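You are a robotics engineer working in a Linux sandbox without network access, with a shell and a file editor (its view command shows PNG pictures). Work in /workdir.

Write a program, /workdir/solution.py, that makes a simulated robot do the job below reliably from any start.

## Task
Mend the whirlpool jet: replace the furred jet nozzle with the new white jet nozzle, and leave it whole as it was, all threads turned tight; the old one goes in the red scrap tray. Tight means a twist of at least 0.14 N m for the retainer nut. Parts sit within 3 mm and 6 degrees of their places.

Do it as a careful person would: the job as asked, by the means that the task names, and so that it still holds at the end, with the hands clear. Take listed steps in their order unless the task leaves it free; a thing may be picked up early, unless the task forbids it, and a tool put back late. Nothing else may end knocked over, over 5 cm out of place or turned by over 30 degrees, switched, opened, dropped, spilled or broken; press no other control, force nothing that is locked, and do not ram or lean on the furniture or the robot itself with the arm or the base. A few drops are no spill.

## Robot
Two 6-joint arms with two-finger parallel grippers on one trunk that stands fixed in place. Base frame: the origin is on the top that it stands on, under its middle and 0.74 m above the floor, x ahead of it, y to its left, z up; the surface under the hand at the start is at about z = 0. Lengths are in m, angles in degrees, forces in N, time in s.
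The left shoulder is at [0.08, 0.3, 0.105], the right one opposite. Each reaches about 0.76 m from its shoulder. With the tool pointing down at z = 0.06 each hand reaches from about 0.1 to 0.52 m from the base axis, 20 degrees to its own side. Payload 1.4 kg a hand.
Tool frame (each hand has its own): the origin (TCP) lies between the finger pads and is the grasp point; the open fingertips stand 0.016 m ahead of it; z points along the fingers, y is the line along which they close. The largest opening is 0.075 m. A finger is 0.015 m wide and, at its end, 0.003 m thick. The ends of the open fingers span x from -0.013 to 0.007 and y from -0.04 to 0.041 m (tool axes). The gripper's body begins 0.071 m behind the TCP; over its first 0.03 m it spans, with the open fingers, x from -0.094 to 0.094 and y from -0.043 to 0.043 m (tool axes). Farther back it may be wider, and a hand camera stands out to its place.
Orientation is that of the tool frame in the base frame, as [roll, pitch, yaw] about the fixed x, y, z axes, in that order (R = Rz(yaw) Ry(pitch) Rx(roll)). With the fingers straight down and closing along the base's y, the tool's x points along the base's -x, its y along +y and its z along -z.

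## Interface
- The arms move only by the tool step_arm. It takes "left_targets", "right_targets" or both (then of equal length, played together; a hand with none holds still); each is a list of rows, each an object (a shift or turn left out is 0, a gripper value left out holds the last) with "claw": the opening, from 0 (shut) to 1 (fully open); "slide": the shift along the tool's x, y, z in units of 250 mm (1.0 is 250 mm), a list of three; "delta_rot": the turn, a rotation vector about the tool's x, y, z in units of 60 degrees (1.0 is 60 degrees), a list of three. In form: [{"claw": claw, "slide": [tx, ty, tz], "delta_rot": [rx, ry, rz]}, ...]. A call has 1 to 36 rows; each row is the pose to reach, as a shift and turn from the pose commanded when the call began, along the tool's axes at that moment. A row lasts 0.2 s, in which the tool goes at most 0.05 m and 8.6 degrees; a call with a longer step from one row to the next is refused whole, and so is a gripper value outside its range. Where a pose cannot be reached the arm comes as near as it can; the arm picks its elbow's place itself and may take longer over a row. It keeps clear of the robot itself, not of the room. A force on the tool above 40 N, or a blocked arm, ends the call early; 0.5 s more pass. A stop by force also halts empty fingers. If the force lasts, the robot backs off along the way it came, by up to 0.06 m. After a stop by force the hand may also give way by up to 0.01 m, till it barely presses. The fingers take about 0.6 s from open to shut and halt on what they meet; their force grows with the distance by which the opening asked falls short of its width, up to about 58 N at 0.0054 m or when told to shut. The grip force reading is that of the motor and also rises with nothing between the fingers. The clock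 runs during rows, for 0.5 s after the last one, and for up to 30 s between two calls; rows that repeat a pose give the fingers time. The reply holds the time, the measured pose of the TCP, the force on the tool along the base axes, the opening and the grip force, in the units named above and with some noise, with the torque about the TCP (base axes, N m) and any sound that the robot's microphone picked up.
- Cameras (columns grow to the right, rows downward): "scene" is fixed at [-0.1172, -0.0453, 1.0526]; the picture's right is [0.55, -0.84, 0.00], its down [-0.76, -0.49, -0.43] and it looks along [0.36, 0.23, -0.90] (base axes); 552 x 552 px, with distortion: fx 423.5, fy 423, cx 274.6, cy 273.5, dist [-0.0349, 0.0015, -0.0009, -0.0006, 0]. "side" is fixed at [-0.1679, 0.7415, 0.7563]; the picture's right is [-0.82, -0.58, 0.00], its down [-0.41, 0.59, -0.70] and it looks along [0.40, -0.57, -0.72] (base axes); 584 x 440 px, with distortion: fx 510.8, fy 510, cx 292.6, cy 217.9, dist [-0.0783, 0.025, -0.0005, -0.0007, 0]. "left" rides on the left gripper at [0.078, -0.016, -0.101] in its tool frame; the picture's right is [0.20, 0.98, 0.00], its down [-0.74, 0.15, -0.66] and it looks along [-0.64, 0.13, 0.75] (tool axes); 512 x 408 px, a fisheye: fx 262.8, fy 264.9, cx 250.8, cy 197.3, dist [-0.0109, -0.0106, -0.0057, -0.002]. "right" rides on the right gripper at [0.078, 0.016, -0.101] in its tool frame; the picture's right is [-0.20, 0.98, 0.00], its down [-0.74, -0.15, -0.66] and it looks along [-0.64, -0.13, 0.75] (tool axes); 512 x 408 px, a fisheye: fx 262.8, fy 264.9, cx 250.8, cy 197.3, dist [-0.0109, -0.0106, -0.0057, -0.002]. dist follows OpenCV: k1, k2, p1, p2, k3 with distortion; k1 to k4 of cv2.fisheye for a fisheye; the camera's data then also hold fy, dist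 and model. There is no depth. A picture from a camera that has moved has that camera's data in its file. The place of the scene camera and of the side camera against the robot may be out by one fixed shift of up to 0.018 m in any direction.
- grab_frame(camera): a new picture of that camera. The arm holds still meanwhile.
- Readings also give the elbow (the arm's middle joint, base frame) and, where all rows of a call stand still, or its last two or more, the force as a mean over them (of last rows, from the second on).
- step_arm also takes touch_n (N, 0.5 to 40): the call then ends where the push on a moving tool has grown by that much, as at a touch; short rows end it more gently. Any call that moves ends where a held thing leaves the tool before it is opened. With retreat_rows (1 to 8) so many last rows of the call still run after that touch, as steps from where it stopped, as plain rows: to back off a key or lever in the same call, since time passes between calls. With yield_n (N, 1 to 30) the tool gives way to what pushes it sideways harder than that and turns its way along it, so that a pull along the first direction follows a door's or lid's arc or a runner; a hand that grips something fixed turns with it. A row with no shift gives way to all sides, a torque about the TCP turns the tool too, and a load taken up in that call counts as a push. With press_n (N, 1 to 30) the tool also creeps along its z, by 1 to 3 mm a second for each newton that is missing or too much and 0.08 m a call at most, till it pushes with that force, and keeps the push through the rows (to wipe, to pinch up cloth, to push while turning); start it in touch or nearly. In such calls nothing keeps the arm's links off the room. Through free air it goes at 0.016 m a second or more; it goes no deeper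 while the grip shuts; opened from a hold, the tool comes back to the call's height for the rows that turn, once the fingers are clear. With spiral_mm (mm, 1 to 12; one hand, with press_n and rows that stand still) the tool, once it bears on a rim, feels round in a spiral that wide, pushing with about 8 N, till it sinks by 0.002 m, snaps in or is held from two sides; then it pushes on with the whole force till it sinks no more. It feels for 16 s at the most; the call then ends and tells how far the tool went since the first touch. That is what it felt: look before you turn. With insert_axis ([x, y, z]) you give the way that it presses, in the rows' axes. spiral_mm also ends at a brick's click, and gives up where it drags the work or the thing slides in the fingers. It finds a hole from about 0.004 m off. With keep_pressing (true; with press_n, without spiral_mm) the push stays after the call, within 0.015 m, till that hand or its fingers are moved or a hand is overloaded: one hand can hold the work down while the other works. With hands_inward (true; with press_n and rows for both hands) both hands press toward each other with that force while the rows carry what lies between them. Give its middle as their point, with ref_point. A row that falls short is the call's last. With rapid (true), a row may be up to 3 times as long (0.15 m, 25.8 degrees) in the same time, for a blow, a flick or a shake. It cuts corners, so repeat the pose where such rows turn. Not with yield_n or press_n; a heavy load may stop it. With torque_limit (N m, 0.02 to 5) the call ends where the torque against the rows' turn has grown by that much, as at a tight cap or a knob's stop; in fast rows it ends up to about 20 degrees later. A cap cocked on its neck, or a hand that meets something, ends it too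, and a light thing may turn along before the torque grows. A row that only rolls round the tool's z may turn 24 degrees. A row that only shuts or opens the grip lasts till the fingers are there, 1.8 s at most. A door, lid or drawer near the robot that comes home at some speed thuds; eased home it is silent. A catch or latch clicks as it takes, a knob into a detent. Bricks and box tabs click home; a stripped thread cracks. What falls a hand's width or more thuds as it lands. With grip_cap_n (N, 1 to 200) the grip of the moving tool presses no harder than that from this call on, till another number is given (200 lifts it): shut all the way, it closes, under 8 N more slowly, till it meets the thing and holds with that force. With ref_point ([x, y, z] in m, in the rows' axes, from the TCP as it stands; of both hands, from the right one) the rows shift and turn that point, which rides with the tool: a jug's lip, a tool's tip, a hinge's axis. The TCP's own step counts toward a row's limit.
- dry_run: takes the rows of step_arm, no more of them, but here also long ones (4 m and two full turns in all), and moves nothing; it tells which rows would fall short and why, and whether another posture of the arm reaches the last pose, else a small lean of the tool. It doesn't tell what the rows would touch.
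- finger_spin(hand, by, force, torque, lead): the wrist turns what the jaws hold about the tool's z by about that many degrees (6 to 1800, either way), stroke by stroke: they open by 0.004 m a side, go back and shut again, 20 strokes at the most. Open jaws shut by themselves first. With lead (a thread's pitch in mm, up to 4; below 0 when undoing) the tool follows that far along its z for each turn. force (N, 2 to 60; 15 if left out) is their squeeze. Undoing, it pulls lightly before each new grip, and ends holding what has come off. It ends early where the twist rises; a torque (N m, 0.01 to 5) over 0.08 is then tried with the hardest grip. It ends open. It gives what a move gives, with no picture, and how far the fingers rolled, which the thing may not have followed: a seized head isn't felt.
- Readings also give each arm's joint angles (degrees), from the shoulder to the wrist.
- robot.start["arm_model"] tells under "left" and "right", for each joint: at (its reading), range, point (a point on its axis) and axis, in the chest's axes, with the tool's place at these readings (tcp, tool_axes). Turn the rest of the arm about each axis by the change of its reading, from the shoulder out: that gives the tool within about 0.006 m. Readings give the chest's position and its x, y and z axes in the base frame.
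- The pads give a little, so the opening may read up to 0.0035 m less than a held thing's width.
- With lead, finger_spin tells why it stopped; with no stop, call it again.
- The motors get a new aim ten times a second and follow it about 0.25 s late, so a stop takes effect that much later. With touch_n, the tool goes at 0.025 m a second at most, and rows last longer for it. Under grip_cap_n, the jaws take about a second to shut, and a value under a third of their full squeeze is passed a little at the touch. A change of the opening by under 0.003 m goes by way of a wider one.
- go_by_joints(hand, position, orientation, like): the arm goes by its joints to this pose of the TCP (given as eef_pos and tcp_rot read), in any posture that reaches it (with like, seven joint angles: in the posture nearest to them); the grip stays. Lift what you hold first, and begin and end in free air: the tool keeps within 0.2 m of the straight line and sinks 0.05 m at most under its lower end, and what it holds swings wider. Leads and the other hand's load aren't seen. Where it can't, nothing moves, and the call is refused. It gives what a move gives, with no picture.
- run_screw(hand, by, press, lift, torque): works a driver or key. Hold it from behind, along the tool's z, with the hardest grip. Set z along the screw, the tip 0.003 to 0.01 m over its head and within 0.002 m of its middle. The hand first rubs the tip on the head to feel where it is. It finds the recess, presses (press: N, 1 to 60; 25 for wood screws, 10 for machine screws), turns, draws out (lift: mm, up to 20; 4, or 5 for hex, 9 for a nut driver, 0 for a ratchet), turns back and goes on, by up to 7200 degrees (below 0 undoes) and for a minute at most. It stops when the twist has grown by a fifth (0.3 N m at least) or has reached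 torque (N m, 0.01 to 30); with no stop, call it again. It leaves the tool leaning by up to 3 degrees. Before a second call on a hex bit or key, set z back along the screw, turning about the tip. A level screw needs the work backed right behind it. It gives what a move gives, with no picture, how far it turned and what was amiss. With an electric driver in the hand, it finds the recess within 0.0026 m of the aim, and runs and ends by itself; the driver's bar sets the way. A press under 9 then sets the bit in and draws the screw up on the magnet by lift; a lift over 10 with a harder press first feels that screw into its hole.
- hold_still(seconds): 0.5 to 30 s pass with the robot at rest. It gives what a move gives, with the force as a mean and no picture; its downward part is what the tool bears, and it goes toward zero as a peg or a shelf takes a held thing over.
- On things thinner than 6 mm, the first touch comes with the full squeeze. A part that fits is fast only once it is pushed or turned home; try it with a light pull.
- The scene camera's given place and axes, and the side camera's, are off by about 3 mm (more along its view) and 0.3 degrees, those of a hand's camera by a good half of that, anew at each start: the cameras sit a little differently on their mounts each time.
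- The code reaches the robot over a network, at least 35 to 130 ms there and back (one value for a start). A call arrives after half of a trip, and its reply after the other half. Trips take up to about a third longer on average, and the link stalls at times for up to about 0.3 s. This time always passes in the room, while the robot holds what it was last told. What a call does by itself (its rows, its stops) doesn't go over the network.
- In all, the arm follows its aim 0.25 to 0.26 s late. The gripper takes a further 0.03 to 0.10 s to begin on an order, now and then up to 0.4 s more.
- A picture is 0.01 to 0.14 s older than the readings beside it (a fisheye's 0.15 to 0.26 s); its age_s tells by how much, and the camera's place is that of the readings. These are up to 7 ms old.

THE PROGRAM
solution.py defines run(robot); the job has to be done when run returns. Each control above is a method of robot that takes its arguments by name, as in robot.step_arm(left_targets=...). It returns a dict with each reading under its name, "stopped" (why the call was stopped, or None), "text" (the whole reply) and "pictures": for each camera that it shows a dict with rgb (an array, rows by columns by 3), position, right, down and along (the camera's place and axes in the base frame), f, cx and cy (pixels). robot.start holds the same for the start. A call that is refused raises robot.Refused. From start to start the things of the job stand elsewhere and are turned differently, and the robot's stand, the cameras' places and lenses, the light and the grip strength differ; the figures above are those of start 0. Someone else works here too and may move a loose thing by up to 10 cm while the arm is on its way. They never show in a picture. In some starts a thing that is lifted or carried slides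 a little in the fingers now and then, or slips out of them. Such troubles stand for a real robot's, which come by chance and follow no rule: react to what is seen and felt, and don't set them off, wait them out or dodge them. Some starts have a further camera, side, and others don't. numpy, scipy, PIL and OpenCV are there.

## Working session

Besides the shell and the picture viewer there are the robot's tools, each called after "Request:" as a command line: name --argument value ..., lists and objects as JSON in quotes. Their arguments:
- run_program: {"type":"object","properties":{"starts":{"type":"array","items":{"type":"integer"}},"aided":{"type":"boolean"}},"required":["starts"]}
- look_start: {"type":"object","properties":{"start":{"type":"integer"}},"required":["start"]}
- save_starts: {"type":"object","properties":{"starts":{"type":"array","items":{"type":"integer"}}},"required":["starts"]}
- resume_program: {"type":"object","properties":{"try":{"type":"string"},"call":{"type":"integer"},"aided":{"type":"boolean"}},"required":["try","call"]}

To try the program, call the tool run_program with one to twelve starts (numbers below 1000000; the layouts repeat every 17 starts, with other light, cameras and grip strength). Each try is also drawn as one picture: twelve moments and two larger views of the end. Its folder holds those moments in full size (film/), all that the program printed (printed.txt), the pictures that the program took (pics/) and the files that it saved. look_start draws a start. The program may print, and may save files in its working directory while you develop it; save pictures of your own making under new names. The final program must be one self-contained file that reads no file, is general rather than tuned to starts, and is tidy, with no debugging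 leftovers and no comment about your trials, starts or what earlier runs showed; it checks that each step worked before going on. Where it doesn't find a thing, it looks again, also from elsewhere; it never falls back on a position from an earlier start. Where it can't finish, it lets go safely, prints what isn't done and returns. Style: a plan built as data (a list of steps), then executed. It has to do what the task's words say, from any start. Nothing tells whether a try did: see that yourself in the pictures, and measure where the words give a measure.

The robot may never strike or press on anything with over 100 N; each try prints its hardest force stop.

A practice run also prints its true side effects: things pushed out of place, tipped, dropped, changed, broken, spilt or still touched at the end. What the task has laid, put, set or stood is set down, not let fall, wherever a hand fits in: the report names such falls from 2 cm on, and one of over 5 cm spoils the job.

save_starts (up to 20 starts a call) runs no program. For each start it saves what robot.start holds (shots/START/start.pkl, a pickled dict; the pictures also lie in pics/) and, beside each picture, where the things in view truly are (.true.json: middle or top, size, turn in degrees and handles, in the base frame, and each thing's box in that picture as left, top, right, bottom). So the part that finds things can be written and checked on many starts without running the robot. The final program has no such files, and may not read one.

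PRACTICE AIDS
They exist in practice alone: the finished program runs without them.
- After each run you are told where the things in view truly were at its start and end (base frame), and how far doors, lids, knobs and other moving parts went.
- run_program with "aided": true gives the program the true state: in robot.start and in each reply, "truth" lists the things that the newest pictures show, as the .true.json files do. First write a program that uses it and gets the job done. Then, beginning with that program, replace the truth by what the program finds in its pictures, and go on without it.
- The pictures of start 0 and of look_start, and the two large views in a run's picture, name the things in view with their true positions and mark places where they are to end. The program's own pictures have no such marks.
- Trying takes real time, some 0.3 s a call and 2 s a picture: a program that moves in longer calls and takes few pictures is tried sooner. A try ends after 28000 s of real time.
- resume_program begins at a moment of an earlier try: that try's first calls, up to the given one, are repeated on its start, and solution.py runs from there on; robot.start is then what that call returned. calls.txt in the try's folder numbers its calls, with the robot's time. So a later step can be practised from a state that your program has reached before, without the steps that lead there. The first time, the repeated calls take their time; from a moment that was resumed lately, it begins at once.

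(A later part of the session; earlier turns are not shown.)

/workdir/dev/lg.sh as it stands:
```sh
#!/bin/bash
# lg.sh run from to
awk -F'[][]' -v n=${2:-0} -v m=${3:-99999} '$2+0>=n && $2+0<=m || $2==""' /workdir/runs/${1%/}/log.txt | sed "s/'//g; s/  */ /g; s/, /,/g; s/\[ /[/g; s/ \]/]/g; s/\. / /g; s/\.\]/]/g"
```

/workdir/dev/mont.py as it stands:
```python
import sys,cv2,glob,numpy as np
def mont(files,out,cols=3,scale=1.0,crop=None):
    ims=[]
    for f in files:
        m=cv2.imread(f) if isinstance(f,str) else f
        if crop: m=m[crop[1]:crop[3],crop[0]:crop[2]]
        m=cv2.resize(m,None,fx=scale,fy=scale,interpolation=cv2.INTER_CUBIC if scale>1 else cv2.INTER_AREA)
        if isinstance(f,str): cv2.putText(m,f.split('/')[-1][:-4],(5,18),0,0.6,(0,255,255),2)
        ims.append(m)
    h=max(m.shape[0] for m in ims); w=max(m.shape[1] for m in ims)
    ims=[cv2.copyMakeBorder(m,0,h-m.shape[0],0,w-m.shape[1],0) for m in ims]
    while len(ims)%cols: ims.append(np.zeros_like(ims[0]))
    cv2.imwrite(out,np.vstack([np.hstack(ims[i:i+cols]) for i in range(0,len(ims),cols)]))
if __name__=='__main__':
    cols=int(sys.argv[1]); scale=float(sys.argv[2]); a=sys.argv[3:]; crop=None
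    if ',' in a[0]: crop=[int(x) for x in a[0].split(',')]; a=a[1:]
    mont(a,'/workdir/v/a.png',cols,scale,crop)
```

```bash
cd /workdir && dev/lg.sh 040_start97 60 92 | cut -c1-170; echo; dev/lg.sh 040_start98 150 200 | cut -c1-170
```

```text
[60] mv t61 n5 <[231.1 186.1 82.9] z[0.2 -0.9] y140> lag [-0.6 -0.3 1 0.9 0.8 0] F [1.2 -2.5 1.8] Tz -0.05 w 55.1 
[62] mv t65 n19 <[233.3 186.1 139.2] z[0.3 -1.1] y140> lag [-0.6 0.3 -0.8 1.2 0.2 0.4] F [-3.6 1.8 -4.2] Tz -0.03 w 55.1 [heard: pop]
[62] ===== put the trim ring aside
[66] mv t68 n5 <[233.8 185.9 155.2] z[0.6 -1.4] y140> lag [-0.3 0.6 -1 1.1 0.2 0.1] F [-4 2.5 -4.8] Tz -0.02 w 55.1 
[68] mv t71 n11 <[266.9 28 159.2] z[0.6 -1.3] y123> lag [-0.3 1 -0.4 1 0.7 0.5] F [-3.9 6.8 -5.1] Tz -0.07 w 55.1 
[70] mv t73 n9 <[267.6 27.2 58.6] z[0.3 -0.9] y123> lag [-0.8 0.5 1.1 0.5 0.2 -0.1] F [0.8 -1.9 2.4] Tz 0.02 w 55.1 
[71] look W[194 -6 18]/42/0 N[230 187 74]/-90/0 R[269 31 48]/-107/1 F[230 187 83]/-90/0
[71] fit_part (trim ring) -> (<[265.8 29.1 31.4] z[0.4 -0.4] y-57>,0.725)
[71] in_hand <[2.9 0.3 27.3] z[-1.5 -0.2] y-180>
[73] mv t76 n8 <[268.8 27 36.2] z[1.1 -1.9] y123> lag [-0.7 0.6 1.5 0.1 -0 0] F [-0 -1.1 2] Tz 0.01 w 55.1 
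[75] mv t78 n7 <[267.5 28 34.1] z[0.8 -1.7] y123> lag [-0.4 0.7 1.4 -0.1 0.2 -0] F [0.5 -1.8 2.4] Tz -0.02 w 55.1 
[75] lower () -> 0.00674
[75] put the trim ring aside: something is in the way of the trim ring
[76] mv t79 n2 <[267.4 28.2 34.5] z[0.9 -1.7] y123> lag [-0.4 -0.1 0 0.4 0.1 0.1] F [-2.4 5.8 -2.5] Tz 0.00 w 55.1 
[78] mv t82 n13 <[269.2 27 137.6] z[1.1 -2] y123> lag [-0.2 0.4 0 0.5 0.2 0.3] F [-3.1 5 -3.7] Tz 0.01 w 55.1 
[78] ===== put the trim ring aside
[79] DRY left hand would fall short: row 10,11,12,13,14,15,16,17,18,19,20,21,22 (row 10
[80] DRY left hand would fall short: row 2,3,4,5,6,7,8,9,10,11,12,13,14,15,16,17,18
[81] DRY left hand would fall short: row 11,12,13,14,15,16,17,18,19,20,21 (row 11: the ar
[82] DRY left hand would fall short: row 13,14,15,16,17,18,19,20 (row 13: the arm would meet
[83] DRY left hand would fall short: row 2,3,4,5,6,7,8,9,10,11,12,13,14,15,16,17,18
[84] DRY left hand would fall short: row 2,3,4,5,6,7,8,9,10,11,12,13,14,15,16,17,18
[85] DRY left hand would fall short: row 2,3,4,5,6,7,8,9,10,11,12,13,14,15,16,17,18
[86] DRY left hand would fall short: row 14,15,16,17,18,19,20 (row 14: the arm would meet the
[90] mv t87 n12 <[99 127.1 136.8] z[1 -0.8] y123> lag [-0.2 -0.9 0.7 -0.1 0.3 -0.1] F [1.1 -3.9 2.8] Tz 0.06 w 55.1 
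[92] mv t89 n8 <[100.6 126.1 57.7] z[0.5 -1.6] y121> lag [-0.3 0.6 0.4 0.6 -0.3 0.8] F [-1.5 -1.1 2.3] Tz 0.10 w 55.1 

[151] mv t204 n34 <[231.1 286.4 90.6] z[-0.3 -0.2] y-88> lag [-0.2 -0.5 0.5 0.8 -0.1 -1] F [5.3 -1.1 3.2] Tz -0.02 w 48.2 
[153] mv t206 n6 <[230.5 285.9 91.2] z[-0.7 -0.3] y-88> lag [0.2 -0.1 -2.1 2.1 -0 -0.2] F [-4.1 -0.5 -10] Tz -0.04 w 48.2 
[154] mv t206 n2 <[231.2 285.4 91] z[-0.5 -0.2] y-88> lag [0.1 0.2 -0.1 0.6 -0.1 -0.1] F [0.9 2.3 -0.4] Tz -0.11 w 48.2 
[155] mv t208 n3 <[231.4 284.5 91.1] z[-0.5 -0.6] y-87> lag [0.1 0.2 -0.1 0.6 0.2 -0.5] F [0 1.3 -0] Tz -0.03 w 68.1 
[158] mv t215 n30 <[231.1 285.6 91.5] z[-0.3 -0.6] y80> lag [0.7 -0.7 0.9 0.8 0.6 -0] F [4.5 0.7 2.4] Tz -0.07 w 68.1 
[159] mv t218 n5 <[231 285.5 91.5] z[-0.3 -0.6] y80> lag [0.7 -0.7 0.9 0.8 0.6 -0.1] F [4.6 0.8 2.6] Tz -0.03 w 47.8 
[162] mv t226 n34 <[230.8 287.5 92.6] z[-0.1 0] y-88> lag [0.3 -0.2 0.6 0.7 -0.1 -0.9] F [5.2 -0.8 2.5] Tz 0.02 w 47.8 
[164] mv t228 n6 <[230.1 287 97] z[-0.4 -0] y-88> lag [0.2 -0 -1.3 1.3 -0 -0.1] F [-1.1 -1.7 -4.4] Tz -0.05 w 47.8 
[165] mv t229 n2 <[231.2 286.5 97] z[-0.3 -0.1] y-87> lag [0.1 0 0.1 0.5 -0 -0.3] F [-0.1 1.4 0.9] Tz -0.05 w 47.8 
[166] mv t230 n3 <[231.2 286.4 96.9] z[-0.3 -0.1] y-87> lag [0.1 0 0 0.5 -0 -0.4] F [0.6 1.1 1.1] Tz -0.07 w 67.4 
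[169] mv t238 n30 <[232.2 286.6 92.5] z[-0.1 -0.5] y80> lag [1 -0.7 1 0.9 0.4 0.5] F [4.2 0.3 1.9] Tz -0.09 w 67.4 
[170] mv t240 n5 <[231.3 286.7 92.6] z[-0.1 -0.5] y80> lag [1 -0.6 0.9 0.8 0.5 -0.8] F [4.7 -0.7 2] Tz 0.00 w 47.3 
[172] mv t243 n34 <[257.7 274 92.8] z[6.5 -3.2] y154> lag [-19.1 -9.6 7.8 9.9 2.1 97.2] F [2.2 -0.6 -0.1] Tz 0.05 w 12.7 [stopped in row 14 (left hand): the held thing le
[172] unscrew the retainer nut: the retainer nut slipped out of the fingers
[173] mv t244 n2 <[259.4 273.5 92.8] z[6.7 -3.5] y151> lag [-0.2 0.2 0 0.6 0.1 3.1] F [1.7 0.4 -0.4] Tz 0.05 w 0.0 
[175] mv t247 n8 <[252.3 274 133.9] z[4.7 -3.5] y148> lag [-0.2 0.7 -1.1 -0.7 0.2 3.1] F [-4.9 2.2 -4.2] Tz -0.02 w 0.0 
[175] ===== unscrew the retainer nut
[178] mv t250 n14 <[232.8 288.3 132.8] z[0.7 0.3] y75> lag [0.6 0.2 0 1.2 0 4.6] F [4.5 0.8 3] Tz -0.09 w 67.8 
[180] mv t252 n5 <[234.2 282.1 105.9] z[1 -1.3] y82> lag [0.2 0.3 0.8 1.4 -0.2 -1.5] F [0.7 1 2.2] Tz 0.07 w 67.8 
[181] look W[145 164 18]/-60/0 N[230 287 80]/-22/0 R[231 135 17]/-130/0 F[230 287 83]/-90/0 T[171 446 13]/-97/0
[181] jet <[230.7 284.9 55.6] z[-0 0.5] y-0> held 
[181] fit_part (retainer nut) -> (<[230.8 284.6 69.8] z[0 -0.2] y-5>,0.725)
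[181] see_fitted (retainer nut) -> (7.02,0.0407,0.689)
[183] mv t254 n7 <[227.7 288.9 91.8] z[-1 0.5] y79> lag [0.3 -0.2 1 -1.5 0.2 0.9] F [2.9 -1.4 2.5] Tz 0.10 w 67.8 
[185] mv t256 n5 <[231 284.2 90.9] z[0 -0.7] y80> lag [0.5 -0.1 0.9 -0.1 -0.8 0.5] F [3.1 1.3 2.5] Tz -0.01 w 67.8 
[187] mv t258 n5 <[230.8 285.7 91] z[-0 -0.5] y80> lag [0.2 -0.9 1 0.3 -0.2 0.2] F [3.4 -1.9 2] Tz -0.01 w 67.8 
[188] mv t260 n5 <[231 285.2 91.6] z[0.5 -0.7] y80> lag [0 -0.5 0.9 0.4 -0.2 0.2] F [3.1 -1.6 2.2] Tz -0.03 w 47.2 
[190] mv t264 n34 <[261.3 279.5 92.3] z[7.1 -1.3] y168> lag [-16.4 -10.5 8.5 10.3 0.4 86.2] F [0.7 1.8 -0.3] Tz 0.09 w 6.9 [stopped in row 17 (left hand): the held thing 
[190] unscrew the retainer nut: the retainer nut slipped out of the fingers
[191] mv t265 n2 <[261.2 277.8 92.4] z[7.1 -2] y166> lag [0 -0 0 0.4 0.5 1.5] F [2.2 0.1 0.6] Tz 0.08 w 0.0 
[193] mv t267 n8 <[253.1 278.1 133.2] z[4.7 -1.9] y165> lag [0.1 0.3 -1.1 -0.8 0.1 1.5] F [-3.7 1.9 -3.8] Tz 0.04 w 0.0 
[193] ===== unscrew the retainer nut
[196] mv t272 n17 <[232.7 285 132.2] z[0.5 -0.5] y76> lag [0.4 -0.2 0.3 1.4 0.5 2.7] F [3.3 1.2 2.1] Tz -0.04 w 68.0 
[198] mv t273 n5 <[231 285.2 106.9] z[0.5 -0.5] y80> lag [0.4 0.7 0.6 0.5 -0.1 -0.2] F [1 0.1 2.7] Tz -0.03 w 68.0 
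[199] look W[145 164 18]/-60/0 N[230 287 80]/-19/0 R[231 135 17]/-130/0 F[230 287 83]/-90/0 T[171 446 13]/-97/0
[199] jet <[231 285.4 56.1] z[-0 0.4] y-0> held 
[199] fit_part (retainer nut) -> (<[231 285 70.3] z[0.2 -0.3] y-5>,0.79)
[199] see_fitted (retainer nut) -> (6.98,0.00816,0.713)
```

```bash
cd /workdir && dev/lg.sh 040_start92 208 300 | sed 's/ lag .* F / F /; s/look .*F\[/look F[/; s/ T\[.*//' | cut -c1-130
```

```text
[208] mv t276 n5 <[275.1 142.3 124.4] z[-0.6 0.8] y143> F [5.2 -4 2.4] Tz -0.05 w 0.0 
[208] fell to [([0.285,0.13,0.081],61)]
[208] take the furred nozzle out: the furred nozzle slipped out of the fingers
[209] mv t277 n2 <[275.3 142.4 124.2] z[-0.6 0.8] y143> F [2.3 -0.5 0.3] Tz -0.01 w 0.0 
[211] mv t279 n5 <[274.3 143.3 133.3] z[-0.9 1.1] y143> F [-2.7 1.6 -4.3] Tz 0.00 w 0.0 
[211] ===== take the furred nozzle out
[213] mv t281 n6 <[273.3 144.1 154.5] z[-1.1 1.2] y143> F [-5.1 3.8 -4] Tz 0.01 w 0.0 
[214] look F[285 130 81]/-122/61
[214] jet <[280.8 138.3 55.2] z[0 0.2] y-0> held 
[214] fit_part (furred nozzle) -> (<[277.8 138.1 73] z[0.2 0.8] y-37>,0.31)
[214] see_fitted (furred nozzle) -> None
[217] mv t284 n12 <[281.4 140.8 154.4] z[0 0.3] y92> F [5.7 -3.6 3.7] Tz -0.07 w 0.0 
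[219] mv t286 n6 <[281.2 139.5 118.1] z[0.1 0.3] y94> F [3.7 -1.5 2.3] Tz -0.06 w 0.0 
[220] look F[285 130 81]/-122/61
[220] jet <[280.3 136.3 55.5] z[-0 0.1] y-1> held 
[220] fit_part (furred nozzle) -> (<[281.1 136.5 67.2] z[-0.2 0.1] y-37>,0.539)
[220] see_fitted (furred nozzle) -> (2.78,0.821,0.122)
[220] sits (furred nozzle) -> True
[223] mv t288 n5 <[280.2 140.6 132.1] z[-0.2 0.5] y94> F [-1.5 2.4 -3.9] Tz -0.04 w 31.9 
[225] mv t291 n11 <[280.4 135.7 132.4] z[0.3 0] y144> F [-6.5 3.2 -3.8] Tz 0.04 w 31.9 
[227] mv t293 n5 <[280.4 137.5 124.6] z[0.2 0.2] y141> F [2 -2.1 2.6] Tz 0.03 w 31.9 
[228] look F[285 130 81]/-122/61
[228] jet <[281.4 137.5 55.8] z[0.1 -0.1] y-0> held 
[228] fit_part (furred nozzle) -> (<[278.5 137.4 72.4] z[0.7 0.3] y-37>,0.266)
[228] see_fitted (furred nozzle) -> None
[230] mv t296 n8 <[281.2 137.7 105.1] z[0.2 0.2] y143> F [-0.2 -1.2 2.9] Tz -0.06 w 31.9 
[231] mv t299 n5 <[280.3 137.6 104.2] z[-0.3 0.3] y143> F [-1.2 -0.2 2.3] Tz -0.04 w 0.1 
[232] mv t300 n3 <[279.9 137.6 104.2] z[-0.3 0.3] y143> F [-1 -0.1 2.4] Tz -0.02 w 31.9 
[232] take the furred nozzle out: the fingers did not close on the furred nozzle
[233] mv t301 n2 <[279.3 137.3 104.9] z[-0.3 0.3] y143> F [-0.2 -0.6 0] Tz 0.03 w 31.9 
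[235] mv t303 n7 <[278.9 137.3 135.4] z[-0.5 0.4] y143> F [-5.3 4.3 -3.9] Tz -0.02 w 31.9 
[235] ===== take the furred nozzle out
[237] mv t305 n6 <[278.3 137.8 156.4] z[-0.6 0.5] y143> F [-5.2 4.1 -4] Tz 0.01 w 31.9 
[238] look F[286 131 81]/-113/58
[238] jet <[280.4 137.5 55.6] z[0.2 -0.2] y-0> held 
[238] fit_part (furred nozzle) -> (<[281.5 134.2 68.3] z[0.2 -0.6] y-37>,0.285)
[238] see_fitted (furred nozzle) -> None
[241] mv t308 n12 <[281.7 138.2 156.5] z[-0.3 0.2] y92> F [4.2 -2.3 2.4] Tz -0.04 w 31.9 
[243] mv t310 n6 <[281.8 136.4 120.7] z[0.6 -0.5] y94> F [5.4 -4 2.6] Tz -0.03 w 31.9 
[244] look F[286 131 81]/-113/58
[244] jet <[280.3 136.3 55.8] z[-0.2 0.3] y-1> held 
[244] fit_part (furred nozzle) -> (<[280.3 136.2 67.6] z[0.1 0.5] y-37>,0.239)
[244] see_fitted (furred nozzle) -> None
[247] mv t313 n5 <[281.5 137 128.9] z[0.4 -0.5] y94> F [-1.6 2 -3.4] Tz -0.03 w 31.9 
[249] mv t317 n19 <[280.8 134.9 128.9] z[0.1 -0] y-167> F [-5.9 2.1 -3.8] Tz 0.02 w 31.9 
[251] mv t319 n5 <[279.8 136.9 120.4] z[-0 -0] y-169> F [2.3 -2.5 2.7] Tz 0.02 w 31.9 
[252] look F[286 131 81]/-113/58
[252] jet <[281.4 137.9 55.4] z[-0 -0.1] y-0> held 
[252] fit_part (furred nozzle) -> (<[281.7 136.6 73.3] z[-0.1 0.6] y-37>,0.246)
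[252] see_fitted (furred nozzle) -> None
[252] sits (furred nozzle) -> False
[255] mv t321 n5 <[279.6 136.9 132.6] z[-0 -0] y-169> F [-2.4 1.3 -3.6] Tz -0.07 w 66.2 
[257] mv t323 n5 <[281 136.6 132.4] z[0.1 -0] y-172> F [-5.1 3.4 -3.5] Tz 0.02 w 66.2 
[259] mv t324 n5 <[281.3 138.4 123.6] z[0 0] y-172> F [2.8 -2.7 3] Tz -0.08 w 66.2 
[260] look F[286 131 81]/-113/58
[260] jet <[281.5 137.9 55.5] z[-0.1 -0.1] y-0> held 
[262] mv t327 n9 <[281.2 137.5 95.8] z[0.2 -0] y-172> F [-0.2 0.2 2.5] Tz -0.07 w 66.2 
[264] mv t329 n5 <[281.3 138.1 97.3] z[-0.1 0.1] y-172> F [-6.1 3.2 -3.4] Tz -0.03 w 56.9 
[266] mv t331 n5 <[281.5 137.9 100.7] z[0 0] y-172> F [-3 1.3 -3.8] Tz -0.05 w 47.8 
[268] mv t333 n5 <[281.4 137.8 103.5] z[-0.1 0] y-172> F [-2.8 1.5 -3.6] Tz -0.01 w 41.9 
[270] mv t334 n5 <[281.7 137.2 105] z[0.3 -0.2] y-172> F [2.4 -1.6 -1.3] Tz -0.09 w 30.2 
[271] mv t338 n5 <[281.5 136.7 105.3] z[0.3 -0.4] y-172> F [1.3 -0.9 -1.3] Tz -0.02 w 0.0 
[272] mv t339 n3 <[281.6 136.7 105.3] z[0.4 -0.4] y-172> F [1.9 -1.2 -0.9] Tz -0.03 w 50.0 
[275] mv t341 n5 <[280.9 136.6 125.8] z[0.4 -0.4] y-172> F [-0 0.1 -3.3] Tz -0.09 w 66.2 
[277] mv t345 n17 <[283.4 136 124.6] z[0.1 -0.2] y97> F [-3.4 5.1 -3.4] Tz -0.04 w 66.2 
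[278] look F[288 137 81]/-88/61
[278] jet <[280.3 136.8 55.7] z[0 0.2] y-1> held 
[280] mv t348 n9 <[280.2 137.6 94.4] z[-0.1 -0.2] y98> F [1.5 -0.1 2.6] Tz -0.08 w 66.2 
[282] mv t349 n5 <[279.2 137.8 95.9] z[-0.2 0] y98> F [-1.2 2.9 -3.7] Tz -0.07 w 55.9 
[284] mv t352 n5 <[281.3 138 101] z[0.4 0.2] y99> F [-2.5 2.8 -3.7] Tz -0.06 w 53.3 
[286] mv t354 n5 <[284.4 136.2 104.3] z[1 -0.1] y98> F [-0.8 2.5 -3] Tz 0.05 w 40.1 
[288] mv t355 n5 <[287.6 136.3 104.6] z[1.8 0] y98> F [1.9 0.2 0.1] Tz -0.12 w 30.8 
[289] mv t359 n5 <[283.5 135 109.7] z[1 -1] y99> F [2.4 -0.2 1.5] Tz -0.07 w 0.0 
[290] mv t361 n3 <[282.8 135.2 109.5] z[0.9 -1] y99> F [2 -0.5 2.5] Tz -0.02 w 50.4 
[292] mv t362 n6 <[282.6 136.2 129.9] z[0.9 -0.6] y100> F [-1.9 2.4 -3.4] Tz -0.05 w 50.4 
[293] look F[286 133 80]/-100/62
[293] jet <[280.5 136.4 56.1] z[-0.1 0.1] y-1> held 
[293] fit_part (furred nozzle) -> (<[279.1 136.1 68] z[0 0] y-37>,0.345)
[293] see_fitted (furred nozzle) -> None
[296] mv t365 n6 <[281 137 129.5] z[-0 0.1] y93> F [2.6 -1.5 2.2] Tz 0.02 w 50.4 
[298] mv t366 n5 <[280.4 136.6 120.5] z[-0 0.1] y94> F [3.2 -1.1 2.7] Tz -0.08 w 50.4 
[299] look F[286 133 80]/-100/62
[299] jet <[280.4 135.9 55.7] z[-0.1 0.3] y-1> held 
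[299] fit_part (furred nozzle) -> (<[278.8 135.7 68.6] z[0.4 0.5] y-38>,0.342)
[299] see_fitted (furred nozzle) -> None
```

```bash
cd /workdir && grep -l "slipped out\|held thing le" runs/0[12]*/log.txt runs/03[0-8]*/log.txt | tr '\n' ' '; echo; for r in 038_start68 038_start76; do echo "### $r"; grep -B4 -A1 "slipped out" runs/$r/log.txt | sed "s/'//g; s/  */ /g; s/ lag .* F / F /" | cut -c1-175; done; cat dev/slips.py
```

```text
runs/038_start68/log.txt runs/038_start76/log.txt 
### 038_start68
[221] mv t283 n3 <[230.7 288.4 96. ] z[-0.4 -0.6] y-86> F [ 2. -0.5 1.2] Tz -0.07 w 67.8 
[224] mv t290 n30 <[230.9 286.9 93. ] z[ 0.1 -0.3] y80> F [4. 0.5 1.9] Tz -0.04 w 67.8 
[225] mv t293 n5 <[230.7 287. 92.4] z[-0. -0.3] y80> F [ 4.2 -0.2 2.1] Tz 0.06 w 47.9 
[227] mv t297 n34 <[260.5 278.1 92.6] z[ 7.2 -2.8] y164> F [ 1.4 -0.5 0.7] Tz 0.01 w 0.8 [stopped in row 16 (left hand): the held thing left the tool; the commanded pose is no
[227] unscrew the retainer nut: the retainer nut slipped out of the fingers
[228] mv t298 n2 <[261. 279. 92.7] z[ 7.3 -3. ] y163> F [-0.2 0.1 0.3] Tz 0.09 w 0.0 
--
[242] mv t311 n5 <[230.5 287.9 92.5] z[ 0.2 -0.2] y80> F [ 0.9 -0.6 0.8] Tz -0.01 w 68.5 
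[244] mv t313 n5 <[229.6 287.9 92. ] z[0. 0.] y80> F [ 2.7 -0.4 2.1] Tz 0.03 w 68.5 
[245] mv t315 n5 <[230.7 287.3 91.8] z[ 0.2 -0. ] y80> F [2.3 0.2 2.4] Tz -0.04 w 47.9 
[247] mv t319 n34 <[260.2 278.1 93. ] z[ 7.3 -2.3] y164> F [ 0.1 0.7 -0.3] Tz 0.07 w 2.0 [stopped in row 16 (left hand): the held thing left the tool; the commanded pose is no
[247] unscrew the retainer nut: the retainer nut slipped out of the fingers
[248] mv t320 n2 <[260.7 278.2 92.9] z[ 7.3 -2.5] y163> F [-1.2 -0.1 -1. ] Tz 0.10 w 0.0 
--
[260] mv t332 n5 <[230. 288.1 90.5] z[ 0.2 -0.1] y79> F [-0.7 2.5 -2.6] Tz -0.03 w 67.6 
[262] mv t333 n5 <[230.4 288. 91.4] z[ 0.6 -0.2] y79> F [ 2.7 0.7 -0. ] Tz 0.03 w 67.6 
[263] mv t336 n5 <[231.1 286.9 91.3] z[ 0.7 -0.2] y79> F [3. 0.8 0.2] Tz 0.12 w 48.2 
[265] mv t340 n34 <[260.6 278. 90.7] z[ 6.9 -2.4] y164> F [1.6 1.1 0.2] Tz 0.05 w 1.7 [stopped in row 16 (left hand): the held thing left the tool; the commanded pose is now t
[265] unscrew the retainer nut: the retainer nut slipped out of the fingers
[266] mv t341 n2 <[260.9 276.9 90.6] z[ 6.9 -2.6] y162> F [-0.2 0.9 0.5] Tz 0.05 w 0.0 
--
[514] look S[230 287 61]/-90/0 W[230 287 83]/-68/0 N[323 418 38]/98/1 R[254 133 17]/-119/0 F[167 433 22]/-105/0 T[152 443 13]/-107/0
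[514] fit_part (retainer nut) -> (<[324.9 417.4 28.4] z[ 0.8 -0.5] y-67>, 0.782)
[514] in_hand <[ 0.7 0.2 21.4] z[-0.7 0.2] y179>
[517] mv t580 n9 <[325.1 417.8 52.5] z[-0.6 -0.1] y113> F [1.9 0.7 1.2] Tz -0.01 w 31.8 [stopped in row 1 (left hand): the held thing left the tool; the commanded pose is now 
[517] screw the retainer nut on tight: the retainer nut slipped out of the fingers
[518] mv t581 n2 <[327.6 419.2 52.2] z[0.2 0.1] y113> F [ 2. 1. -0.1] Tz -0.04 w 7.8 
### 038_start76
[342] mv t395 n5 <[375.2 88.1 48.6] z[ 0.4 -0.5] y88> F [-0.9 0.7 2. ] Tz -0.02 w 67.7 
[344] mv t398 n9 <[374. 88.3 20.9] z[-0. -0.3] y88> F [ 1.2 -0.9 2.7] Tz -0.02 w 67.7 
[345] mv t400 n5 <[373.5 88.2 20.8] z[-0. -0.2] y88> F [-0.9 0.8 2.3] Tz -0.03 w 47.1 
[347] mv t403 n8 <[373. 89.2 48.5] z[-0.5 0.1] y88> F [-0.1 -0.1 -3.3] Tz -0.01 w 13.7 [stopped in row 8 (left hand): the held thing left the tool; the commanded pose is now t
[347] screw the retainer nut on tight: the retainer nut slipped out of the fingers
[348] mv t404 n2 <[371.6 86.9 48.2] z[-0.4 0.1] y88> F [ 1.6 -0.1 0.3] Tz 0.01 w 0.1 
import pickle,glob,sys,numpy as np
from scipy.spatial.transform import Rotation as Ro
np.set_printoptions(precision=0,suppress=True)
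S={'white jet nozzle':'W','chrome trim ring':'R','furred jet nozzle':'F','retainer nut':'N'}
n=0
for d in sorted(glob.glob('/workdir/runs/%s_start*'%sys.argv[1])):
    try: c=pickle.load(open(d+'/calls.pkl','rb'))
    except Exception: continue
    n+=1; prev=None; t0=None
    for i,(name,k,o) in enumerate(c):
        if name!='step_arm' or 'left_targets' not in k: continue
        shut=k['left_targets'][-1]['claw']==0
        if not shut: prev=None; t0=None; continue
        T=np.array(o['left_eef_pos']); R=Ro.from_euler('xyz',o['left_tcp_rot'],degrees=True).as_matrix()
        if t0 is None: t0,z0=o['t'],T[2]
        near={S[t['name']]:R.T@(np.array(t['centre'])-T)*1000 for t in o.get('truth',[]) if t['name'] in S}
        w=o['left_grip_width']*1000
        if 'left the tool' in o['text']: print(d[14:],i,'OUT',prev and prev[0],'dt %.1f dz %.0f'%(o['t']-t0,(T[2]-z0)*1000)); prev=None; continue
        key='R' if w>52 else 'N' if w>44 else min('WF',key=lambda p:np.linalg.norm(near.get(p,[1e3])))
        if key not in near or np.linalg.norm(near[key])>45: continue
        if prev and prev[0]==key and (near[key]-prev[1])[2]>6.5 and abs(o['t']-prev[2])<15 and abs(Ro.from_matrix(R@prev[3].T).as_rotvec(degrees=True)).max()<100:
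            print(d[14:],i,'slide',key,near[key]-prev[1],'dt %.1f..%.1f dz %.0f..%.0f'%(prev[2]-t0,o['t']-t0,prev[4],(T[2]-z0)*1000))
        prev=(key,near[key],o['t'],R,(T[2]-z0)*1000)
print(n,'runs')
```

```bash
cd /workdir && python3 dev/slips.py '0[234][0-9]' 2>&1 | tail -60
```

```text
027_start37 461 slide R [-0. -1.  9.] dt 0.0..2.4 dz 0..30
036_start62 338 slide N [-0.  1. 15.] dt 2.4..5.2 dz 29..114
038_start68 227 OUT N dt 3.7 dz -1
038_start68 247 OUT N dt 3.8 dz 1
038_start68 265 OUT N dt 3.8 dz -1
038_start68 450 slide N [ 1.  1. 14.] dt 2.2..5.1 dz 29..130
038_start68 517 OUT N dt 3.4 dz 31
038_start68 861 slide R [ 1. -0. 16.] dt 0.0..2.2 dz 0..30
038_start76 347 OUT N dt 2.7 dz 28
040_start98 172 OUT N dt 3.4 dz 1
040_start98 190 OUT N dt 4.0 dz 1
040_start99 333 slide N [ 0. -1.  8.] dt 0.0..2.8 dz 0..29
88 runs
```

```bash
cd /workdir && dev/lg.sh 040_start95 587 625 | grep -v " mv " | sed 's/look .*R\[/look R[/; s/ F\[.*//' | cut -c1-130; echo; dev/lg.sh 040_start97 400 430 | grep -v " mv " | sed 's/ R\[.*//' | cut -c1-130; echo;  dev/lg.sh 040_start98 272 316 | grep -v " mv " | sed 's/look .*F\[/look F[/' | grep -v fit_part | cut -c1-130; echo; dev/lg.sh 040_start94 212 236 | grep -v " mv " | sed 's/look .*F\[/look F[/' | grep -v fit_part | cut -c1-130
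```

```text
[587] fell to [([0.269,0.144,0.089],39)]
[587] snap the trim ring on: the trim ring slipped out of the fingers
[590] ===== snap the trim ring on
[597] look R[269 144 89]/-96/39
[597] fit_part (trim ring) -> (<[274.9 139.8 60.3] z[-14.4 13.6] y2>,0.647)
[597] fit_part (trim ring) -> (<[271.1 140.9 60.6] z[-7.7 11.8] y2>,0.509)
[597] fit_part (trim ring) -> (<[287.9 129.8 52.6] z[-6.2 18.9] y2>,0.304)
[597] fit_part (trim ring) -> (<[272.1 144.5 61.5] z[-11 4.8] y-0>,0.483)
[597] fit_part (trim ring) -> (<[277.6 142.6 60.4] z[-19.3 8.4] y-0>,0.615)
[597] fit_part (trim ring) -> (<[266.1 144.9 56.6] z[0.5 4.5] y-0>,0.452)
[597] fallen_poses (trim ring) -> (<[274.9 139.8 60.3] z[-14.4 13.6] y2>)
[598] plan_grip (trim ring) -> (<[274.9 139.8 60.3] z[-14.4 13.6] y-39>,<[0 0 26] z[0 0] y180>)
[605] look R[269 144 89]/-96/39
[605] fit_part (trim ring) -> (<[270.9 139.6 66.7] z[-14.6 13.6] y2>,0.603)
[605] confirm (trim ring) -> True
[606] plan_grip (trim ring) -> (<[270.9 139.6 66.7] z[-14.4 13.6] y-19>,<[0 0 26] z[0 0] y180>)
[612] look R[269 144 89]/-96/39
[612] fit_part (trim ring) -> (<[274 139.8 65.5] z[-14.3 13.7] y2>,0.385)
[613] plan_grip (trim ring) -> (<[270.9 139.6 66.7] z[-14.4 13.6] y-19>,<[0 0 26] z[0 0] y180>)
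[620] look R[269 144 89]/-96/39
[620] fit_part (trim ring) -> (<[272 139.8 67.1] z[-15.2 14] y2>,0.656)
[620] confirm (trim ring) -> True
[621] plan_grip (trim ring) -> (<[272 139.8 67.1] z[-14.4 13.6] y-29>,<[0 0 26] z[0 0] y180>)

[400] fell to [([0.229,0.17,0.08],46)]
[400] screw the retainer nut on tight: the retainer nut slipped out of the fingers
[403] ===== screw the retainer nut on tight
[410] look S[230 187 60]/-89/0 W[232 194 80]/44/63 N[229 170 80]/-15/46
[410] fit_part (retainer nut) -> (<[225.5 181.4 90.1] z[-0.9 27.6] y0>,0.287)
[410] fit_part (retainer nut) -> (<[229.9 175.3 58.5] z[-2.6 15.7] y1>,0.287)
[410] fit_part (retainer nut) -> (<[226.7 186.1 85.8] z[-12.7 1.1] y0>,0.318)
[410] fit_part (retainer nut) -> (<[231.5 176.8 60.8] z[-12.4 13.9] y1>,0.301)
[410] fit_part (retainer nut) -> (<[212.4 182.4 87] z[16.6 12.5] y-2>,0.286)
[410] fit_part (retainer nut) -> (<[214.4 184.2 80.1] z[11.1 -2.7] y-0>,0.27)
[410] fallen_poses (retainer nut) -> ()
[415] look S[230 187 60]/-89/0 W[232 194 80]/44/63 N[229 170 80]/-15/46
[415] fit_part (retainer nut) -> (<[223.3 173.9 74.3] z[0.5 -8.3] y0>,0.262)
[415] fit_part (retainer nut) -> (<[229.7 175.6 69.9] z[-12.3 -12.2] y-1>,0.297)
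[415] fit_part (retainer nut) -> (<[220 175.4 76.5] z[8.3 -13.2] y0>,0.332)
[415] fit_part (retainer nut) -> (<[219.6 172.4 83.2] z[-13.6 1.2] y0>,0.192)
[415] fit_part (retainer nut) -> (<[224.8 177.5 81] z[-3.2 -22.3] y-1>,0.278)
[415] fit_part (retainer nut) -> (<[229.5 172.4 66.4] z[-7.7 -0.7] y-0>,0.357)
[415] fallen_poses (retainer nut) -> ()
[421] look S[230 187 60]/-89/0 W[232 194 80]/44/63 N[229 170 80]/-15/46
[421] fit_part (retainer nut) -> (<[229.2 175.2 71.9] z[11.8 16.7] y-1>,0.264)
[421] fit_part (retainer nut) -> (<[228.5 175.7 63.6] z[1.8 -13.1] y0>,0.343)
[421] fit_part (retainer nut) -> (<[224.2 180.3 65.3] z[19.3 -3.8] y-0>,0.213)
[421] fit_part (retainer nut) -> (<[227.6 175 65.9] z[6.7 -9.2] y0>,0.268)
[421] fit_part (retainer nut) -> (<[226.2 171.9 61.8] z[9.2 0.7] y0>,0.29)
[421] fit_part (retainer nut) -> (<[228.7 171.3 61.2] z[0.8 4] y-0>,0.33)
[421] fallen_poses (retainer nut) -> ()
[428] look S[230 187 60]/-89/0 W[232 194 80]/44/63 N[229 170 80]/-15/46
[429] likely_places (retainer nut) -> ()
[429] fit_part (retainer nut) -> (<[223.2 195.6 56.5] z[12.2 11.6] y-1>,0.254)
[429] fit_part (retainer nut) -> (<[276.2 221.6 58.1] z[1.7 5.2] y-0>,0.226)
[429] fit_part (retainer nut) -> (<[227.8 196.5 59.3] z[-0.3 6.6] y0>,0.291)
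[429] fit_part (retainer nut) -> (<[222.6 192.3 56.9] z[-0.3 22.9] y0>,0.215)
[429] fit_part (retainer nut) -> (<[219.5 200.1 57.4] z[25.8 -0.5] y0>,0.156)
[429] fit_part (retainer nut) -> (<[223.5 199.8 54.2] z[8.8 -0.2] y-0>,0.247)
[429] fallen_poses (retainer nut) -> ()

[272] fell to [([0.346,0.276,0.018],180)]
[272] take the furred nozzle out: the furred nozzle slipped out of the fingers
[275] ===== take the furred nozzle out
[275] ===== put the furred nozzle in the scrap tray
[282] look F[346 276 18]/-72/180 T[171 446 13]/-97/0
[282] fallen_poses (furred nozzle) -> (<[340.3 272.4 15.6] z[54.2 12.9] y-165>)
[289] look F[346 276 18]/-72/180 T[171 446 13]/-97/0
[289] confirm (furred nozzle) -> False
[297] look F[346 276 18]/-72/180 T[171 446 13]/-97/0
[297] fallen_poses (furred nozzle) -> ()
[303] look F[346 276 18]/-72/180 T[171 446 13]/-97/0
[303] fallen_poses (furred nozzle) -> (<[345.4 271.1 17.6] z[55 -11.4] y165>)
[310] look F[346 276 18]/-72/180 T[171 446 13]/-97/0
[315] look F[346 276 18]/-72/180 T[171 446 13]/-97/0
[315] confirm (furred nozzle) -> True
[315] put the furred nozzle in the scrap tray: the hand has no room there

[212] fell to [([0.192,0.291,0.011],102)]
[212] take the furred nozzle out: the furred nozzle slipped out of the fingers
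[215] ===== take the furred nozzle out
[215] ===== put the furred nozzle in the scrap tray
[222] look F[192 291 11]/170/102 T[192 364 13]/-86/0
[222] fallen_poses (furred nozzle) -> ()
[227] look F[192 291 11]/170/102 T[192 364 13]/-86/0
[227] fallen_poses (furred nozzle) -> (<[194.7 312.4 14] z[-12.6 -51.7] y75>)
[228] DRY left hand would fall short: row 16,17,18,19,20,21,22 (row 16: the arm would meet the
[235] look F[192 291 11]/170/102 T[192 364 13]/-86/0
[235] confirm (furred nozzle) -> True
[235] put the furred nozzle in the scrap tray: the hand has no room there
```

```bash
cd /workdir && dev/lg.sh 040_start95 335 440 | sed 's/ lag .* F / F /; s/look .*W\[/look W[/; s/ N\[.*//' | grep -E "look|sits|lower|=====|in_hand|jet <" | cut -c1-130; cat dev/multi.py
```

```text
[341] look W[183 47 40]/-159/102
[341] in_hand <[-7.7 0 8.9] z[56.1 -0.6] y1>
[348] look W[283 141 114]/-166/81
[348] in_hand <[-7.7 0 8.9] z[56.1 -0.6] y1>
[354] lower () -> 0.00283
[359] look W[279 143 83]/-152/44
[359] jet <[280.8 138.4 57.7] z[-0.1 0.2] y0> held 
[367] look W[279 143 83]/-152/44
[367] jet <[282 138.1 55.8] z[0 0.4] y1> held 
[375] look W[279 143 83]/-152/44
[375] jet <[280.7 137.4 56.2] z[0 -0] y1> held 
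[375] sits (white nozzle) -> False
[381] look W[279 143 83]/-152/44
[381] jet <[279.9 136.6 55.7] z[0.2 -0] y0> held 
[399] look W[281 137 83]/-125/0
[399] jet <[280.3 136.4 55.6] z[0 0.5] y0> held 
[411] ===== screw the retainer nut on tight
[414] look W[280 137 83]/-125/0
[414] jet <[281.2 137.2 56.3] z[-0.1 0.3] y0> held 
[414] sits (white nozzle) -> True
[422] look W[280 137 83]/-125/0
[430] look W[280 137 83]/-125/0
[437] look W[280 137 83]/-125/0
import pickle,sys,numpy as np,cv2,glob
sys.path.insert(0,'/workdir/dev')
from mont import mont
# multi.py cols scale crop|- run:idx ...   (idx: last picture at or before the call)
cols=int(sys.argv[1]); S=float(sys.argv[2]); crop=None if sys.argv[3]=='-' else [int(x) for x in sys.argv[3].split(',')]
ims=[]; cache={}
for a in sys.argv[4:]:
    r,i=a.split(':'); i=int(i); r=r.replace('_','_start')
    if r not in cache: cache={r:pickle.load(open('/workdir/runs/%s/calls.pkl'%r,'rb'))}
    c=cache[r]
    while not c[i][2].get('pictures'): i-=1
    m=list(c[i][2]['pictures'].values())[0]['rgb'][...,::-1]
    if crop: m=m[crop[1]:crop[3],crop[0]:crop[2]]
    m=cv2.resize(m,None,fx=S,fy=S,interpolation=cv2.INTER_CUBIC if S>1 else cv2.INTER_AREA); cv2.putText(m,a.split(':')[0]+':%d'%i,(5,18),0,0.55,(0,255,255),2); ims.append(m)
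mont(ims,'/workdir/v/a.png',cols,1.0)
```

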